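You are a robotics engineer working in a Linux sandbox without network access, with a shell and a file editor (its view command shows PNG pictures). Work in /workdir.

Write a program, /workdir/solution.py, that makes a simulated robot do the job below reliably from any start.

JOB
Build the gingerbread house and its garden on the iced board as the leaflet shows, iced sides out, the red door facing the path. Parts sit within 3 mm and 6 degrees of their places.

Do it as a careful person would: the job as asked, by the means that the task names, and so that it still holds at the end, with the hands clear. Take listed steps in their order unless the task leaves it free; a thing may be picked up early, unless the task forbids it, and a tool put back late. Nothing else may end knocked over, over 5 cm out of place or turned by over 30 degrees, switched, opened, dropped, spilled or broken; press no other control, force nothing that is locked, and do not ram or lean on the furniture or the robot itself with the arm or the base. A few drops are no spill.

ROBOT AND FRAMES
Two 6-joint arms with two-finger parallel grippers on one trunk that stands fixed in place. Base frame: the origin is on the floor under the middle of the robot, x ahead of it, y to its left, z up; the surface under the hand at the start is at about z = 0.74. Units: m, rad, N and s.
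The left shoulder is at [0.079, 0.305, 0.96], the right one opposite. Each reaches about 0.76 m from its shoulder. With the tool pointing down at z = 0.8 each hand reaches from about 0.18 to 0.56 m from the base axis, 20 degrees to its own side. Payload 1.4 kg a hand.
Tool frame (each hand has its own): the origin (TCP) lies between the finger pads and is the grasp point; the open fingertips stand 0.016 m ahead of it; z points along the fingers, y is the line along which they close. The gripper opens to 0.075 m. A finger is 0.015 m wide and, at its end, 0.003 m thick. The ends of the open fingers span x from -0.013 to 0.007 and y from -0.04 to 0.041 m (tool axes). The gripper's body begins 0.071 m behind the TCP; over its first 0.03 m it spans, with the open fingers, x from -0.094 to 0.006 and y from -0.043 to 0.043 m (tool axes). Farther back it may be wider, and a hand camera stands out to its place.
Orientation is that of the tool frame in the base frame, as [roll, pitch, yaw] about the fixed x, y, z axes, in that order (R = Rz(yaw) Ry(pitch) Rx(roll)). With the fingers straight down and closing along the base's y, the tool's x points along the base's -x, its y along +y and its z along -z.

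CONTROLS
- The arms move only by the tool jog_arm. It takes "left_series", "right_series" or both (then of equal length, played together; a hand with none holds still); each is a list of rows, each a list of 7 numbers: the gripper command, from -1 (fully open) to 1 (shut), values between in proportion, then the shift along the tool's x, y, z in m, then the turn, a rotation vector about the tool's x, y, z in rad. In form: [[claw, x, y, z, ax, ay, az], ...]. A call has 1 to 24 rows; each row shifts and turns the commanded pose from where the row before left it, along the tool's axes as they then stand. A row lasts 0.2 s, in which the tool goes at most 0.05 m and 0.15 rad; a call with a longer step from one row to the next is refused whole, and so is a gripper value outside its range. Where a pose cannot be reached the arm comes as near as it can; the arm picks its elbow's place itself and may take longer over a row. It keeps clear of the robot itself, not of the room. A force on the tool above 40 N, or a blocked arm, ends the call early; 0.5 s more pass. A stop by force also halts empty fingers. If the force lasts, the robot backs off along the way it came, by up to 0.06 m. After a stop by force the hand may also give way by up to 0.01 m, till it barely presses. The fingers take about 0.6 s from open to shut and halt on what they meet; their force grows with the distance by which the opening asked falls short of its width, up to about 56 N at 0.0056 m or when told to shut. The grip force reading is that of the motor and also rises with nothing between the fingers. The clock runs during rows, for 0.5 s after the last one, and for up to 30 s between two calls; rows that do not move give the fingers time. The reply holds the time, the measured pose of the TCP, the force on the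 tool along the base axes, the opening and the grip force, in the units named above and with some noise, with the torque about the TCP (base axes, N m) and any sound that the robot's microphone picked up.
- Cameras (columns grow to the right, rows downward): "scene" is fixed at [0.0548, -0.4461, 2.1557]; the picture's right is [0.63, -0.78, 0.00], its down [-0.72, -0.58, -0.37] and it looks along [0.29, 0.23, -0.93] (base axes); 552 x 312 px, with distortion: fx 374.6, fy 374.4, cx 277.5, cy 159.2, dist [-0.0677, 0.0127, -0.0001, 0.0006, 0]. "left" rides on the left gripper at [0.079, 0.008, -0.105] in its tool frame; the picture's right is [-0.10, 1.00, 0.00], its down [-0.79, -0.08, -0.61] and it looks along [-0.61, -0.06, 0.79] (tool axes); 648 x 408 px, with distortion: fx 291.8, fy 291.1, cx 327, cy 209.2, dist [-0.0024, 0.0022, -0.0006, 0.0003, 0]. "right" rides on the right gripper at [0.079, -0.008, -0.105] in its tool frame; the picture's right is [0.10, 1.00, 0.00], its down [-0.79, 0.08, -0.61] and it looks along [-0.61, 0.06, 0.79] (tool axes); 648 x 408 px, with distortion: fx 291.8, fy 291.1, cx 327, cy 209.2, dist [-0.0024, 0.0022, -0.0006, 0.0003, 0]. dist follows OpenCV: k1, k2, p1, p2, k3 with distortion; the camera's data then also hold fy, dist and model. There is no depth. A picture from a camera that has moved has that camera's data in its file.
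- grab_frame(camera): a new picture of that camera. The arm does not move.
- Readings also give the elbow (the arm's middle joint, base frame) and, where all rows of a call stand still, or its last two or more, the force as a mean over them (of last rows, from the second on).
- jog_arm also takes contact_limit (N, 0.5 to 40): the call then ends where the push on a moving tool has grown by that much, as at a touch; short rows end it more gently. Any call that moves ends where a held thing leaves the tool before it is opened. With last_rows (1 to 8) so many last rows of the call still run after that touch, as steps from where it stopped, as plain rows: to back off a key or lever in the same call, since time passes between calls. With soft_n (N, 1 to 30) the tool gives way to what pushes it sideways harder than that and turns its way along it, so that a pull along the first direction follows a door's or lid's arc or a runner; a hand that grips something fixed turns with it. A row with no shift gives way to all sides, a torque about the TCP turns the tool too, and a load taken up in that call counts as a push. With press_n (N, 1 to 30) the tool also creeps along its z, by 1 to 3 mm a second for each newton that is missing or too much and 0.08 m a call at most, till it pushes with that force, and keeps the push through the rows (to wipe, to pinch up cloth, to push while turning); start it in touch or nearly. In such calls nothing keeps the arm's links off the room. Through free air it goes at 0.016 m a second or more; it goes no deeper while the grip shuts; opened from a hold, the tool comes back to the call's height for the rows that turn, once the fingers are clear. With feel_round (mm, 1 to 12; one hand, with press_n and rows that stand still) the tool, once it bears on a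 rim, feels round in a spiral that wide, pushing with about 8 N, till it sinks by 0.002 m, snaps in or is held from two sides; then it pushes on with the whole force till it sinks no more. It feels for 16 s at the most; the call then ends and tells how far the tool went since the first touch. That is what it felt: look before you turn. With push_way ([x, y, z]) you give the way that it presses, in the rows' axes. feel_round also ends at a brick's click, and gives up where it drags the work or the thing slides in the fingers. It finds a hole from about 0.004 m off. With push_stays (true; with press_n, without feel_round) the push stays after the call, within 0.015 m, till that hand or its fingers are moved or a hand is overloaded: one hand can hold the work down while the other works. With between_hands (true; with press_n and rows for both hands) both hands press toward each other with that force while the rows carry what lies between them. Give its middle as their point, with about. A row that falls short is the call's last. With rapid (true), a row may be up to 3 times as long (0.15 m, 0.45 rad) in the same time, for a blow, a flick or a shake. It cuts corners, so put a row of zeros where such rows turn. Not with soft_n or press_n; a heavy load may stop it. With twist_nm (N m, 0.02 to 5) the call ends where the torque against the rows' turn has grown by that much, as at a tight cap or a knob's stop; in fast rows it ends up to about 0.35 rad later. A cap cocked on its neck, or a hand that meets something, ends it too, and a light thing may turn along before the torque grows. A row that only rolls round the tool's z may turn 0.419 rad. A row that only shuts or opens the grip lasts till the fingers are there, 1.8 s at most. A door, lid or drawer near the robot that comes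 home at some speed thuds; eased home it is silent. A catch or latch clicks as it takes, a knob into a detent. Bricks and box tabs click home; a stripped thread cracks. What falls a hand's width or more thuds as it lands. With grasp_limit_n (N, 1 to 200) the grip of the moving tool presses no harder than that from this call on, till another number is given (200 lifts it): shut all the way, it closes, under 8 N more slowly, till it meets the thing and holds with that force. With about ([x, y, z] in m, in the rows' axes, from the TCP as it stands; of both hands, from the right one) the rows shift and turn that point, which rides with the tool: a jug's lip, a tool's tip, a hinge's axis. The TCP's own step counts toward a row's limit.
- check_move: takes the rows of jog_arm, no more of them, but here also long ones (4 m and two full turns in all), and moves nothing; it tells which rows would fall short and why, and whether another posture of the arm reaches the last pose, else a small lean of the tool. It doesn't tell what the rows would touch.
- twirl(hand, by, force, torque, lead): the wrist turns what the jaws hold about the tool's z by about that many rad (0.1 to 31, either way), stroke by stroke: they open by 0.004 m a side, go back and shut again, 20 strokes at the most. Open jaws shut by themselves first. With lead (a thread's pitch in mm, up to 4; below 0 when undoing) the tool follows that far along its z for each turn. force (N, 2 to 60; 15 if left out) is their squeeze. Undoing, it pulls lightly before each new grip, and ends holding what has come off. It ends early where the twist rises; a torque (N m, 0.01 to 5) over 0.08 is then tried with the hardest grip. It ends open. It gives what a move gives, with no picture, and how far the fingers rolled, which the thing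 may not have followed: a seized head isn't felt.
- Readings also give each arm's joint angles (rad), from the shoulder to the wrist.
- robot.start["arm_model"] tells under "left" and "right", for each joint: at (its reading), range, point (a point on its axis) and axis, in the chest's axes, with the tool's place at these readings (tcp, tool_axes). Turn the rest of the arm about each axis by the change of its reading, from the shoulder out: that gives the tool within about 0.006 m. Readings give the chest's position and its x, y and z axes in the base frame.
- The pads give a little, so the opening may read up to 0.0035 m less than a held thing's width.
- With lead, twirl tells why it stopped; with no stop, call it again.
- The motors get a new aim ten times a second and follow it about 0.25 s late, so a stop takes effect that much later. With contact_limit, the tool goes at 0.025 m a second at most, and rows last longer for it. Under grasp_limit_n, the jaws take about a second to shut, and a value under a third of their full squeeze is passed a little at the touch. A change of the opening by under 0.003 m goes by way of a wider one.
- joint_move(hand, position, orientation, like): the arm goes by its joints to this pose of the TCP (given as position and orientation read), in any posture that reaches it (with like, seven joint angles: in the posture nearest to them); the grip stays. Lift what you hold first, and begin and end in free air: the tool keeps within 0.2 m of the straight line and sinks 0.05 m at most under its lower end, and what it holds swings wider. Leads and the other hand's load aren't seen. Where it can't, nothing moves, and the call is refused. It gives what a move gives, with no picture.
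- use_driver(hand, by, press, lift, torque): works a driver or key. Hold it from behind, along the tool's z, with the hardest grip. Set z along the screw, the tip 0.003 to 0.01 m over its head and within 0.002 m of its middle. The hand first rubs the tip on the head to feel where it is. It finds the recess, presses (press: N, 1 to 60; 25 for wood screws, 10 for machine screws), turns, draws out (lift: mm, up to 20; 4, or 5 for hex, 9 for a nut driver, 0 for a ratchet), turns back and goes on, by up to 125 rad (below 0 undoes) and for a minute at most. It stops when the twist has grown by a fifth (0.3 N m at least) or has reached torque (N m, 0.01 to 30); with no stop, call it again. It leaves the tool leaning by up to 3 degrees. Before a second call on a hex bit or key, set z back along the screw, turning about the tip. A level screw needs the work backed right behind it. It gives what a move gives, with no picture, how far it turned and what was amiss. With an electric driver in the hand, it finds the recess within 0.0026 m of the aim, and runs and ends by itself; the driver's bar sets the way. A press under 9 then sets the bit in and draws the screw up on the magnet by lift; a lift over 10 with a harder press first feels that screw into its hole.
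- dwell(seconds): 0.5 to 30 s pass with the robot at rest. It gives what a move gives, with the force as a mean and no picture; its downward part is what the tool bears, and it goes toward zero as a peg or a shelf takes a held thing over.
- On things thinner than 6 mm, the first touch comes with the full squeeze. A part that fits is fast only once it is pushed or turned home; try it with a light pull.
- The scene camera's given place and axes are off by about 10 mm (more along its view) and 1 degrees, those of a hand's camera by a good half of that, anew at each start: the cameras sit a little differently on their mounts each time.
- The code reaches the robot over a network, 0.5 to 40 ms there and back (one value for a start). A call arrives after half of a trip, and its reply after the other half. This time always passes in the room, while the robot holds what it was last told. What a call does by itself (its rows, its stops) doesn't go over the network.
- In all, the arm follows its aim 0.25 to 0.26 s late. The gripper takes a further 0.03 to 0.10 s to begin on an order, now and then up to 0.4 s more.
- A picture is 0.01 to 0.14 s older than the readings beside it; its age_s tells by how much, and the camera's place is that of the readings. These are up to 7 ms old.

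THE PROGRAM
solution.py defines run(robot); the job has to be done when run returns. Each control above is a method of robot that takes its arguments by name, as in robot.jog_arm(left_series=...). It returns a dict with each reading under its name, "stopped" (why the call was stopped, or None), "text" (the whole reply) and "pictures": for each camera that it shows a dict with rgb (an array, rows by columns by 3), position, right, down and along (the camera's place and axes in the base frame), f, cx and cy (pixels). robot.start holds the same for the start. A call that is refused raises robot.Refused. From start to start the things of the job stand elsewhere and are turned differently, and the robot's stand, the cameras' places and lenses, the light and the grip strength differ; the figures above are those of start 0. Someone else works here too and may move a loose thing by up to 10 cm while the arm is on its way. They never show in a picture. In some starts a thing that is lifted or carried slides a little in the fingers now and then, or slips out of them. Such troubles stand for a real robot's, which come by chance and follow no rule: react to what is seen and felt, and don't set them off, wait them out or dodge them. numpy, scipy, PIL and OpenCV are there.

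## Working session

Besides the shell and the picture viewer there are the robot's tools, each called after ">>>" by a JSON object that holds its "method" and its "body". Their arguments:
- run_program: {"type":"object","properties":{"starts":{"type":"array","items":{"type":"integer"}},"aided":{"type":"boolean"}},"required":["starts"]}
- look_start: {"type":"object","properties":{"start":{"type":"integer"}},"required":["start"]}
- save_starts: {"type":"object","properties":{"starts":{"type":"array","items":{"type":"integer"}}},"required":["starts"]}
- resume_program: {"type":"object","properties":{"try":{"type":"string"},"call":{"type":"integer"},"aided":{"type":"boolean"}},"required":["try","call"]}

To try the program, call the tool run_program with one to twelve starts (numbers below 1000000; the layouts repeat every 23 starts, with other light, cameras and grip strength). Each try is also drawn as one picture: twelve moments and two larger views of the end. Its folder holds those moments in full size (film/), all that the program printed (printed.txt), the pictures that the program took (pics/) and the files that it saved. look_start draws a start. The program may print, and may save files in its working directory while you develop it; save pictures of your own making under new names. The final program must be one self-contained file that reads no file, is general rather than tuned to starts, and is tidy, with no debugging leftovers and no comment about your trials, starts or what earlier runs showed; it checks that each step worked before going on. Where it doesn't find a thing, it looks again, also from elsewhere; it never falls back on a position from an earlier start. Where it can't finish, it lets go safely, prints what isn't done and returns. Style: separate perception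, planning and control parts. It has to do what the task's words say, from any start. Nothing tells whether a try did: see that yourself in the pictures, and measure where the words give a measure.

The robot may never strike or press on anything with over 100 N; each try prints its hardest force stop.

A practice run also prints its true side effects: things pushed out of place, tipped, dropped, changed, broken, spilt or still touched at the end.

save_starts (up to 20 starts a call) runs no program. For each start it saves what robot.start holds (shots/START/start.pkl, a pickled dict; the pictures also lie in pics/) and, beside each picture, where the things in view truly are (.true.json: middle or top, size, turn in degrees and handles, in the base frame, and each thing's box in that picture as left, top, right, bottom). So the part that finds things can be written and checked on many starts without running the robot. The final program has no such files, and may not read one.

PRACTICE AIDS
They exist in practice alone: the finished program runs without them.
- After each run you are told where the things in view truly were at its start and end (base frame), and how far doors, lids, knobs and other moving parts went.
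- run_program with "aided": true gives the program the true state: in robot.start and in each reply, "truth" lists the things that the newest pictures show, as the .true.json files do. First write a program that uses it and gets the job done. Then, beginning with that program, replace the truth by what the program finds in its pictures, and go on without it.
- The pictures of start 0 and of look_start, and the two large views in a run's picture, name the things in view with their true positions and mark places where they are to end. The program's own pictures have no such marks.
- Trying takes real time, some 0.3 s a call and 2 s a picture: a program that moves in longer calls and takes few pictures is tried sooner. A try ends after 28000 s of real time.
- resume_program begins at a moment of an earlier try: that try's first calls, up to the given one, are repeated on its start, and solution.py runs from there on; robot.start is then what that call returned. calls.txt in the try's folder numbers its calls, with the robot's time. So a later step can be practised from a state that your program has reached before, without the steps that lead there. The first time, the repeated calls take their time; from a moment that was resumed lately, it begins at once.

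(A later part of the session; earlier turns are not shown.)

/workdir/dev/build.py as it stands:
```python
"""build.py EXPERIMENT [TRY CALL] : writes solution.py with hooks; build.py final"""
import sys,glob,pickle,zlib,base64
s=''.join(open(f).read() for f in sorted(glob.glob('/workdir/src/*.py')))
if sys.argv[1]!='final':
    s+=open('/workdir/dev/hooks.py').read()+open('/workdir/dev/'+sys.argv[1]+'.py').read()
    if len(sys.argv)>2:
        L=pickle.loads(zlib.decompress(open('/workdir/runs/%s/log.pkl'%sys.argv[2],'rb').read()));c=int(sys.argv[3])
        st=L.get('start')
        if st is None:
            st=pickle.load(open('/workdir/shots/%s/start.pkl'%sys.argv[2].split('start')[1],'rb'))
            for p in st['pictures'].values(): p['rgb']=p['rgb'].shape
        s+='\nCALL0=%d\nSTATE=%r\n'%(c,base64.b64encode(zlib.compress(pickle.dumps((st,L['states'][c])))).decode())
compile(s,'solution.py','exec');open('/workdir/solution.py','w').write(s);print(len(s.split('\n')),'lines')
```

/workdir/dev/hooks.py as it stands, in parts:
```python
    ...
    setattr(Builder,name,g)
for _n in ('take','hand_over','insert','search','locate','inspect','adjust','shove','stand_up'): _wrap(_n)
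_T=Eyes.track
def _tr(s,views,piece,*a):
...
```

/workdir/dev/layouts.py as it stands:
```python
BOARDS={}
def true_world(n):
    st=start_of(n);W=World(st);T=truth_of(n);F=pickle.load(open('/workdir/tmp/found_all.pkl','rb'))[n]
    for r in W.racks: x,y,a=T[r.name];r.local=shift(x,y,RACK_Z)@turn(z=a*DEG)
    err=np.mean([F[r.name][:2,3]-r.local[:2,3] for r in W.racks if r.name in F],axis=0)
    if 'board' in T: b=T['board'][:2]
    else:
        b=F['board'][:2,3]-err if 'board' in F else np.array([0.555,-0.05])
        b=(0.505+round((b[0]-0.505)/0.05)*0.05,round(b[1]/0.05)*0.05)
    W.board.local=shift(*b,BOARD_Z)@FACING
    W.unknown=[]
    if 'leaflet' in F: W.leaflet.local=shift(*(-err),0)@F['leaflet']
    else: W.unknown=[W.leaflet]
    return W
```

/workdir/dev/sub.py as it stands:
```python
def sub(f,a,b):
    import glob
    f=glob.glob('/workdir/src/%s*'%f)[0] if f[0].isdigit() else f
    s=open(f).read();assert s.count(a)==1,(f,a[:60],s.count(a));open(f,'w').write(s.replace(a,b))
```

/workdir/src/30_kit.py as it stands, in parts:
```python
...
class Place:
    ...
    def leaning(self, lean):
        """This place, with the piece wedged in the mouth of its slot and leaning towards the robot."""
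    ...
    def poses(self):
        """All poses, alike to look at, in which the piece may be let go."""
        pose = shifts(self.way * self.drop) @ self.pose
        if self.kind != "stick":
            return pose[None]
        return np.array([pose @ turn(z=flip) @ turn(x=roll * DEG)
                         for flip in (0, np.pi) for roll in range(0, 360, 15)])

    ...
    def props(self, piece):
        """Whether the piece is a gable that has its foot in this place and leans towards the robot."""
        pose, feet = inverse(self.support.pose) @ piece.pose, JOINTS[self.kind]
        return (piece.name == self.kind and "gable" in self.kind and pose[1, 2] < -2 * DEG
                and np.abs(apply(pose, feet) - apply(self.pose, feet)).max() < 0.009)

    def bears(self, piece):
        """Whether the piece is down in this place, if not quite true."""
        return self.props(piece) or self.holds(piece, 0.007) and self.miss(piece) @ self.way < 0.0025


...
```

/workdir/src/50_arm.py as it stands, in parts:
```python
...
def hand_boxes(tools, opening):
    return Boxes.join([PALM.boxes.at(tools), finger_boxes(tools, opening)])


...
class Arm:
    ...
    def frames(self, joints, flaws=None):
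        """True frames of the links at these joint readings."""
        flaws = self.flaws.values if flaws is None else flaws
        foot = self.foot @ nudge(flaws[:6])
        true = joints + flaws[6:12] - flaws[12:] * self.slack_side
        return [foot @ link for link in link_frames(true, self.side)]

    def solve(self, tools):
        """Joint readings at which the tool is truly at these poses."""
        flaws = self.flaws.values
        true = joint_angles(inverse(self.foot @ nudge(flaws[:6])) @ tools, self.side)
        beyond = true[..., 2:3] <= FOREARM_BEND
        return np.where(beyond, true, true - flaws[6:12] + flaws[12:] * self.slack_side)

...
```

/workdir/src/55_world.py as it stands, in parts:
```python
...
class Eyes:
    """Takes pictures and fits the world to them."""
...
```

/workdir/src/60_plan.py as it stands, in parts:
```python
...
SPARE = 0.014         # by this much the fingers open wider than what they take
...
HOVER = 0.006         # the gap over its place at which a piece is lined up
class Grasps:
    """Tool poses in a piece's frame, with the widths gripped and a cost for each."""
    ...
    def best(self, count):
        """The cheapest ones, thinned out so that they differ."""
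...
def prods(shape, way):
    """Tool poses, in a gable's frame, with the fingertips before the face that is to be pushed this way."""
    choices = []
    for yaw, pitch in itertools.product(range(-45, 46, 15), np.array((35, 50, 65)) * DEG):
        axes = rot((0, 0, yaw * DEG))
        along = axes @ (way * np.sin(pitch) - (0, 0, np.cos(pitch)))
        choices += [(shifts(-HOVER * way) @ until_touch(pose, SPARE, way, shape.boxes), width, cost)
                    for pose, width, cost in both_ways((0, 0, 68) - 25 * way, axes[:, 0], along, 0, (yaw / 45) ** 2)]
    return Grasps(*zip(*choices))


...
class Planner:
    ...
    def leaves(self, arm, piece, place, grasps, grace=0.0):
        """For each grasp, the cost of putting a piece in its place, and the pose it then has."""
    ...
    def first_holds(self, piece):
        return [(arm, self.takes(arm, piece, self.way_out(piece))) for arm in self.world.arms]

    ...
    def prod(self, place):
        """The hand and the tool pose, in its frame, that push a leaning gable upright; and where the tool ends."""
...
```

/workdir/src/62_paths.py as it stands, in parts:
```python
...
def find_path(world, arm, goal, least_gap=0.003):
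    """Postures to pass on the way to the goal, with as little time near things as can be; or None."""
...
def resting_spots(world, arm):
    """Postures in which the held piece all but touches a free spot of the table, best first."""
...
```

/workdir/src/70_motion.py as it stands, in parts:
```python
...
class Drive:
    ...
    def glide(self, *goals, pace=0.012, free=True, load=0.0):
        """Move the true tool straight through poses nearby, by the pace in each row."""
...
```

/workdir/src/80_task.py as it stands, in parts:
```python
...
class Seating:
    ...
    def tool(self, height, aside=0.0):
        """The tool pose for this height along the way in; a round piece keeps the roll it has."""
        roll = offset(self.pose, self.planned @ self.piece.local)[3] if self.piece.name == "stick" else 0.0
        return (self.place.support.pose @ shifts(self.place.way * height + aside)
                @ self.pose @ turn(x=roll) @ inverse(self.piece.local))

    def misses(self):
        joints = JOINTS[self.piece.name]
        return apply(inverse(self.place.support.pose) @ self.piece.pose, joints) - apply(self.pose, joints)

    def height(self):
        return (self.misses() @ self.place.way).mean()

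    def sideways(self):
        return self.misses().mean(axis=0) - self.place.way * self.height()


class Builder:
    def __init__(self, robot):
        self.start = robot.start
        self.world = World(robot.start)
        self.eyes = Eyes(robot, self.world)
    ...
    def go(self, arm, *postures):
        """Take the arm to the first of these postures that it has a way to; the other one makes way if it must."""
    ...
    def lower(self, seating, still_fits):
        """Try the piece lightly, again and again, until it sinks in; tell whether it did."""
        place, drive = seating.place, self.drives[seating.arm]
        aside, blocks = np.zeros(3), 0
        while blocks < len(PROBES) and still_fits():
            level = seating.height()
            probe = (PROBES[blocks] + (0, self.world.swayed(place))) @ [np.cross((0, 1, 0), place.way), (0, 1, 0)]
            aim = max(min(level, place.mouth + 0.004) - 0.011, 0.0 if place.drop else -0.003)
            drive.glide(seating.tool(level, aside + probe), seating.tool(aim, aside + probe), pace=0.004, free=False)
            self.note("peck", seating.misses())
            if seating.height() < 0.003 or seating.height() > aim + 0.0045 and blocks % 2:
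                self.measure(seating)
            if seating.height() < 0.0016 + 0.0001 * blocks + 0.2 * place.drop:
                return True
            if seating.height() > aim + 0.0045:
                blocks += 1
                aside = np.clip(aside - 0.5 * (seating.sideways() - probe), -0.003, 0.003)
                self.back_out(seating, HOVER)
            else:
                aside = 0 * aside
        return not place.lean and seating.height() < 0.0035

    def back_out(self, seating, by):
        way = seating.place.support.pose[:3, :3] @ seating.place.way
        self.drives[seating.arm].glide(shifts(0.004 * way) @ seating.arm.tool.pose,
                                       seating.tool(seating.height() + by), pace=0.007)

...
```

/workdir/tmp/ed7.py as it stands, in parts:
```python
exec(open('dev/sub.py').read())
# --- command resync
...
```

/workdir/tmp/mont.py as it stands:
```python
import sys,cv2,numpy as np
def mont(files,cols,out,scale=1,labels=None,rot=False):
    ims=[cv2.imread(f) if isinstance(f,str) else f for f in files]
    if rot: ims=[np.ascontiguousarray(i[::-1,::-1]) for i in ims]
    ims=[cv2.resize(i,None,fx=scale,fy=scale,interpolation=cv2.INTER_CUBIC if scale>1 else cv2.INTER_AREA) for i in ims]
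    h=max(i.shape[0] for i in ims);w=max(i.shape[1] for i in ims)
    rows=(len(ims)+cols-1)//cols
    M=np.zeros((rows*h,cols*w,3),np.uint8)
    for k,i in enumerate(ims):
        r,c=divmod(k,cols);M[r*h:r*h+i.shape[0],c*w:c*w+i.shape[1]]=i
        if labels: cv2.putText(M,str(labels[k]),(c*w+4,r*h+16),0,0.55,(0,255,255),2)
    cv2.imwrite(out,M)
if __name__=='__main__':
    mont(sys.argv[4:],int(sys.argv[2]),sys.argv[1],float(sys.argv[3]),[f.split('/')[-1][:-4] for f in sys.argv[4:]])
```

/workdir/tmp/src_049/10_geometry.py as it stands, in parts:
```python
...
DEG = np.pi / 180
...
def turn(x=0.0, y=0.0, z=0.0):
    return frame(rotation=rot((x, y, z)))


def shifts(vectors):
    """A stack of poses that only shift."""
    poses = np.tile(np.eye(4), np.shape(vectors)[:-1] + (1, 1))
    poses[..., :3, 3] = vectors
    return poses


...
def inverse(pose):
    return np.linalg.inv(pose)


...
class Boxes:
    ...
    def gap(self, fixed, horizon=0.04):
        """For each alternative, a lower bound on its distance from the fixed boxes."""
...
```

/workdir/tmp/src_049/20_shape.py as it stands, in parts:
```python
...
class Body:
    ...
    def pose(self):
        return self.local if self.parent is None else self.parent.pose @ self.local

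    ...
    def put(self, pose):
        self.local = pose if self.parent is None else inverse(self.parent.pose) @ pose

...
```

```bash
cd /workdir && python3 - <<'E'
exec(open('dev/sub.py').read())
sub('60','''    return Grasps(*zip(*choices))
''','''    choices = Grasps(*zip(*choices))
    return choices[hand_boxes(choices.poses, SPARE).gap(shape.boxes) > 0.8 * HOVER]
''')
E
cat > tmp/k10.py <<'E'
exec(open('/workdir/dev/lib.py').read());exec(open('/workdir/dev/layouts.py').read())
PL=None
for n in map(int,sys.argv[1:]):
    W=true_world(n)
    if PL is None: PL=Planner(W)
    PL.world=W;pl=W.places[0];p=W.pieces[1];p.parent=W.board;pl.piece=p
    for lean in (6,12,18):
        p.local=pl.leaning(lean*DEG).pose if lean>6 else pl.pose@turn(x=-5*DEG)
        c,a,h,g=PL.prod(pl);print(n,W.board.pose[:2,3],lean,pl.props(p),pl.bears(p),'%.2f'%c,a.name,np.round(h.poses[:3]@(0,0,.0145,1)*1e3),np.round(g[:3,2],2),np.round(g[:3,0],2),np.round(a.solve(g),2),len(prods(p.shape,pl.pose[1,:3])))
a=W.arms[1];p=W.pieces[8];p.parent=a.tool;p.local=inverse(PL.grasps['fence'].best(1).poses[0]);a.held=p
t=time.time();q=resting_spots(W,a);print(np.round(a.frames(q)[-1][:,:3,3],3),time.time()-t,[find_path(W,a,x) is not None for x in q])
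E
python3 tmp/k10.py 3 7 16 17 19 0; (python3 tmp/k8.py 3 7 16 17 19 10 > tmp/k8a.txt & python3 tmp/k8.py 1 2 4 6 9 20 > tmp/k8b.txt; wait); cat tmp/k8a.txt tmp/k8b.txt | grep -v 'tow\|back'
```

```text
3 [0.555 0.   ] 6 True True 0.25 left [-0. 13. 68.] [ 0.91  0.   -0.42] [-0.42  0.   -0.91] [ 0.62  0.94  1.4  -0.25  2.13  0.29] 42
3 [0.555 0.   ] 12 True True 0.26 left [-0. 14. 68.] [ 0.77  0.   -0.64] [-0.64  0.   -0.77] [0.59 1.03 1.03 0.3  2.01 0.4 ] 42
3 [0.555 0.   ] 18 True True 0.27 left [-0. 14. 68.] [ 0.77  0.   -0.64] [-0.64  0.   -0.77] [0.59 1.03 1.03 0.3  2.01 0.4 ] 42
7 [0.555 0.05 ] 6 True True 0.22 left [-0. 14. 68.] [ 0.77  0.   -0.64] [-0.64  0.   -0.77] [0.5  0.9  1.27 0.16 1.95 0.34] 42
7 [0.555 0.05 ] 12 True True 0.22 left [-0. 14. 68.] [ 0.77  0.   -0.64] [-0.64  0.   -0.77] [0.5  0.9  1.27 0.16 1.95 0.34] 42
7 [0.555 0.05 ] 18 True True 0.22 left [-0. 14. 68.] [ 0.77  0.   -0.64] [-0.64  0.   -0.77] [0.5  0.9  1.27 0.16 1.95 0.34] 42
16 [ 0.555 -0.15 ] 6 True True 0.19 right [-0. 14. 68.] [ 0.77  0.   -0.64] [-0.64  0.   -0.77] [ 0.32  0.75  1.56 -0.02  1.81  0.21] 42
16 [ 0.555 -0.15 ] 12 True True 0.18 right [-0. 14. 68.] [ 0.77  0.   -0.64] [-0.64  0.   -0.77] [ 0.32  0.75  1.56 -0.02  1.81  0.21] 42
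16 [ 0.555 -0.15 ] 18 True True 0.19 right [-0. 14. 68.] [ 0.77  0.   -0.64] [-0.64  0.   -0.77] [ 0.32  0.75  1.56 -0.02  1.81  0.21] 42
17 [ 0.555 -0.1  ] 6 True True 0.20 right [-0. 14. 68.] [ 0.77  0.   -0.64] [-0.64  0.   -0.77] [0.42 0.82 1.44 0.06 1.89 0.28] 42
17 [ 0.555 -0.1  ] 12 True True 0.20 right [-0. 14. 68.] [ 0.77  0.   -0.64] [-0.64  0.   -0.77] [0.42 0.82 1.44 0.06 1.89 0.28] 42
17 [ 0.555 -0.1  ] 18 True True 0.20 right [-0. 14. 68.] [ 0.77  0.   -0.64] [-0.64  0.   -0.77] [0.42 0.82 1.44 0.06 1.89 0.28] 42
19 [ 0.555 -0.05 ] 6 True True 0.22 right [-0. 14. 68.] [ 0.77  0.   -0.64] [-0.64  0.   -0.77] [0.5  0.9  1.27 0.16 1.95 0.34] 42
19 [ 0.555 -0.05 ] 12 True True 0.22 right [-0. 14. 68.] [ 0.77  0.   -0.64] [-0.64  0.   -0.77] [0.5  0.9  1.27 0.16 1.95 0.34] 42
19 [ 0.555 -0.05 ] 18 True True 0.22 right [-0. 14. 68.] [ 0.77  0.   -0.64] [-0.64  0.   -0.77] [0.5  0.9  1.27 0.16 1.95 0.34] 42
0 [ 0.505 -0.15 ] 6 True True 0.18 right [-0. 14. 68.] [ 0.77  0.   -0.64] [-0.64  0.   -0.77] [ 0.36  0.6   1.83 -0.13  1.84  0.24] 42
0 [ 0.505 -0.15 ] 12 True True 0.18 right [-0. 14. 68.] [ 0.77  0.   -0.64] [-0.64  0.   -0.77] [ 0.36  0.6   1.83 -0.13  1.84  0.24] 42
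0 [ 0.505 -0.15 ] 18 True True 0.19 right [-0. 20. 68.] [ 0.57  0.   -0.82] [-0.82  0.   -0.57] [0.33 0.7  1.5  0.36 1.76 0.27] 42
[[ 0.27  -0.05   0.787]
 [ 0.27  -0.05   0.781]
 [ 0.27  -0.05   0.785]] 0.12956857681274414 [True, True, True]
 3 [0.555 0.   ] 13.5:l/    9.7:lrl   7.0:l    12.6:lr    2.0:r     7.1:lr    2.1:r     5.2:r3   11.0:rlr   0.8:l     0.7:r     2.9:l     2.2:r    20s
 7 [0.555 0.05 ] 13.2:l/    9.7:lrl   3.3:l    12.6:lr    2.1:l     6.9:lr    2.4:r    13.0:r3   10.7:rlr   0.2:l     0.8:r     2.2:l     3.0:r    10s
16 [ 0.555 -0.15 ] 20.4:lr/   1.3:r     3.1:r    12.8:lr    0.7:r     7.3:lr    1.6:r     3.3:r    10.7:rlr   0.9:r     0.7:r     2.9:r     1.9:r    6s
17 [ 0.555 -0.1  ] 23.4:lrl/  1.4:l    12.2:lr   15.2:l     5.7:lr   11.5:lrl   1.9:r     4.2:r3    0.8:r     0.7:r     0.3:r     3.1:r     1.7:r    13s
19 [ 0.555 -0.05 ] 17.1:l/    5.7:lr    7.2:r    12.7:lr    1.0:r     7.3:lr    1.9:r     4.3:r3    3.1:r     1.2:r     0.4:r     3.8:r     1.8:r    16s
10 [ 0.505 -0.05 ]  5.7:lr    8.5:lr    7.2:l    12.6:lr    2.1:r     7.4:lr    1.6:r     4.2:r3    0.9:r     0.7:r     0.3:r     2.5:l     1.9:r    18s
 1 [ 0.555 -0.05 ] 21.3:lr/   1.0:l    12.4:lr   11.7:l     6.0:lr    7.4:lr    2.1:r     5.1:r3   10.8:rlr   1.4:r     0.8:r     4.0:r     1.9:r    18s
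 2 [ 0.505 -0.1  ]  9.9:lr    0.6:l     8.9:lr   12.5:lr    5.8:lr    5.9:l     1.5:r     2.8:r     2.9:r     0.5:r     0.3:r     2.8:r     1.7:r    6s
 4 [ 0.505 -0.15 ] 11.9:rlr   5.4:lr    2.9:r    12.8:lr    1.0:r     4.8:l     1.4:r     2.7:r     2.7:r     6.4:l     0.3:r     4.4:r     1.7:r    16s
 6 [0.505 0.   ]  8.4:lr    0.6:l     3.2:l     7.0:l     6.0:lr    7.7:lr    1.6:r     4.1:r2    0.9:r     0.8:r     0.5:r     3.3:r     2.0:r    11s
 9 [0.505 0.   ]  6.3:lr    1.0:l     2.9:l     7.0:l     6.7:lr    7.6:lr    1.8:r     4.3:r3    5.4:r3    1.0:r     0.5:r     2.5:l     2.5:r    13s
20 [ 0.505 -0.1  ] 11.0:rlr   8.3:lr    7.3:r    12.8:lr    2.0:r     7.3:lr    1.4:r     2.7:r     1.1:r     0.6:r     0.3:r     2.8:r     1.7:r    16s
```

```bash
cd /workdir && cat > tmp/k11.py <<'E'
exec(open('/workdir/dev/lib.py').read());exec(open('/workdir/dev/layouts.py').read())
PL=None
for n in map(int,sys.argv[1:]):
    W=true_world(n)
    if PL is None: PL=Planner(W)
    PL.world=W
    for pl in W.places:
        P=[p for p in W.pieces if p.name==pl.kind and p.parent is not W.board]
        if pl.kind=='fence':
            rows=[]
            for p in P:
                for a,G in PL.first_holds(p):
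                    G0=PL.grasps['fence'];L=PL.leaves(a,p,pl,G0)[0];T=G.costs+L
                    for i in np.argsort(T)[:60]:
                        tip=G.poses[i,:3]@(0,0,.0145,1)*1e3
                        rows.append((T[i],a.name[0],round(p.local[0,3]*1e3),np.round(tip[[0,2]]).tolist(),np.round(G.poses[i,[0,2],2],1).tolist(),int(G.poses[i,1,1]),'own %.1f take %.1f leave %.1f'%(G0.costs[i],G.costs[i]-G0.costs[i],L[i])))
            rows.sort(key=lambda r:r[0]);print(n,pl.name);[print('  %.1f'%r[0],*r[1:]) for r in rows[:2]+[r for r in rows if abs(r[3][0])<7][:2]]
        p=P[0];p.parent=W.board;p.local=pl.pose;pl.piece=p
E
python3 tmp/k11.py 1 4 6 19
```

```text
1 left fence
  4.0 r -80 [15.0, 9.0] [-0.5, -0.9] -1 own 2.4 take 0.8 leave 0.7
  4.6 r -80 [8.0, 14.0] [-0.3, -1.0] -1 own 3.7 take 0.2 leave 0.7
  4.7 r -80 [1.0, 14.0] [-0.3, -1.0] -1 own 3.7 take 0.2 leave 0.8
  4.8 r -80 [3.0, 16.0] [-0.5, -0.9] -1 own 3.6 take 0.4 leave 0.7
1 right fence
  1.9 r -1 [-1.0, 8.0] [-0.3, -1.0] 1 own 1.0 take 0.4 leave 0.5
  2.0 r -1 [6.0, 7.0] [-0.3, -1.0] 1 own 0.9 take 0.5 leave 0.6
  1.9 r -1 [-1.0, 8.0] [-0.3, -1.0] 1 own 1.0 take 0.4 leave 0.5
  2.0 r -1 [6.0, 7.0] [-0.3, -1.0] 1 own 0.9 take 0.5 leave 0.6
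4 left fence
  4.4 r -80 [7.0, 9.0] [0.0, -1.0] 1 own 1.4 take 0.2 leave 2.8
  4.4 r -1 [7.0, 9.0] [0.0, -1.0] 1 own 1.4 take 0.2 leave 2.8
  4.8 r -80 [0.0, 10.0] [0.0, -1.0] 1 own 1.9 take 0.2 leave 2.7
  4.8 r -1 [0.0, 10.0] [0.0, -1.0] 1 own 1.9 take 0.2 leave 2.7
4 right fence
  1.7 r -1 [-1.0, 8.0] [-0.3, -1.0] 1 own 1.0 take 0.4 leave 0.4
  1.8 r -1 [6.0, 7.0] [-0.3, -1.0] 1 own 0.9 take 0.4 leave 0.5
  1.7 r -1 [-1.0, 8.0] [-0.3, -1.0] 1 own 1.0 take 0.4 leave 0.4
  1.8 r -1 [6.0, 7.0] [-0.3, -1.0] 1 own 0.9 take 0.4 leave 0.5
6 left fence
  3.3 r -1 [11.0, 12.0] [-0.7, -0.7] -1 own 2.6 take 0.3 leave 0.3
  3.6 r -80 [15.0, 9.0] [-0.5, -0.9] -1 own 2.4 take 0.5 leave 0.7
  4.5 r -80 [3.0, 16.0] [-0.5, -0.9] -1 own 3.6 take 0.1 leave 0.7
  4.5 r -1 [3.0, 16.0] [-0.5, -0.9] -1 own 3.6 take 0.1 leave 0.7
6 right fence
  2.0 r -1 [6.0, 7.0] [-0.3, -1.0] -1 own 0.9 take 0.5 leave 0.6
  2.1 r -1 [-0.0, 10.0] [-0.5, -0.9] -1 own 1.4 take 0.4 leave 0.4
  2.0 r -1 [6.0, 7.0] [-0.3, -1.0] -1 own 0.9 take 0.5 leave 0.6
  2.1 r -1 [-0.0, 10.0] [-0.5, -0.9] -1 own 1.4 take 0.4 leave 0.4
19 left fence
  3.7 r -80 [15.0, 9.0] [-0.5, -0.9] -1 own 2.4 take 0.6 leave 0.7
  4.1 r -80 [11.0, 12.0] [-0.7, -0.7] -1 own 2.6 take 1.1 leave 0.4
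  4.6 r -80 [3.0, 16.0] [-0.5, -0.9] -1 own 3.6 take 0.2 leave 0.7
  4.6 r -80 [1.0, 14.0] [-0.3, -1.0] -1 own 3.7 take 0.2 leave 0.8
19 right fence
  1.8 r -1 [-1.0, 8.0] [-0.3, -1.0] 1 own 1.0 take 0.3 leave 0.5
  2.0 r -1 [6.0, 7.0] [-0.3, -1.0] 1 own 0.9 take 0.4 leave 0.6
  1.8 r -1 [-1.0, 8.0] [-0.3, -1.0] 1 own 1.0 take 0.3 leave 0.5
  2.0 r -1 [6.0, 7.0] [-0.3, -1.0] 1 own 0.9 take 0.4 leave 0.6
```

```bash
cd /workdir && python3 - <<'E'
exec(open('dev/sub.py').read())
sub('80','''        return self.misses().mean(axis=0) - self.place.way * self.height()
''','''        return self.misses().mean(axis=0) - self.place.way * self.height()

    def is_tipped(self):
        """Whether a fence has one end of its tenon in the slot and the other on the rim."""
        heights = self.misses() @ self.place.way
        return self.piece.name == "fence" and heights.min() < 0.006 and np.ptp(heights) > 0.004
''')
sub('80','''            if seating.height() < 0.0016 + 0.0001 * blocks + 0.2 * place.drop:
                return True
''','''            if seating.is_tipped():
                self.ease_in(seating)
            if seating.height() < 0.0016 + 0.0001 * blocks + 0.2 * place.drop:
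                return True
''')
sub('80','''    def back_out(self, seating, by):''','''    def ease_in(self, seating):
        """Slide a tipped piece towards its lower end, so that the other one drops in when it is let go."""
        piece, place, along = seating.piece, seating.place, seating.piece.pose[:3, 0]
        self.drives[seating.arm].glide(shifts(-0.003 * np.sign(along[2]) * along) @ seating.arm.tool.pose,
                                       pace=0.002, free=False)
        piece.put(place.support.pose @ place.pose)

    def back_out(self, seating, by):''')
sub('dev/hooks.py',"'shove','stand_up')","'shove','stand_up','set_down')")
sub('dev/hooks.py',"_T=Eyes.track","""_EI=Builder.ease_in
def _ei(s,seating): print(' EASE',end='');_EI(s,seating)
Builder.ease_in=_ei
_T=Eyes.track""")
E
python3 dev/build.py x1
```

```text
3139 lines
```

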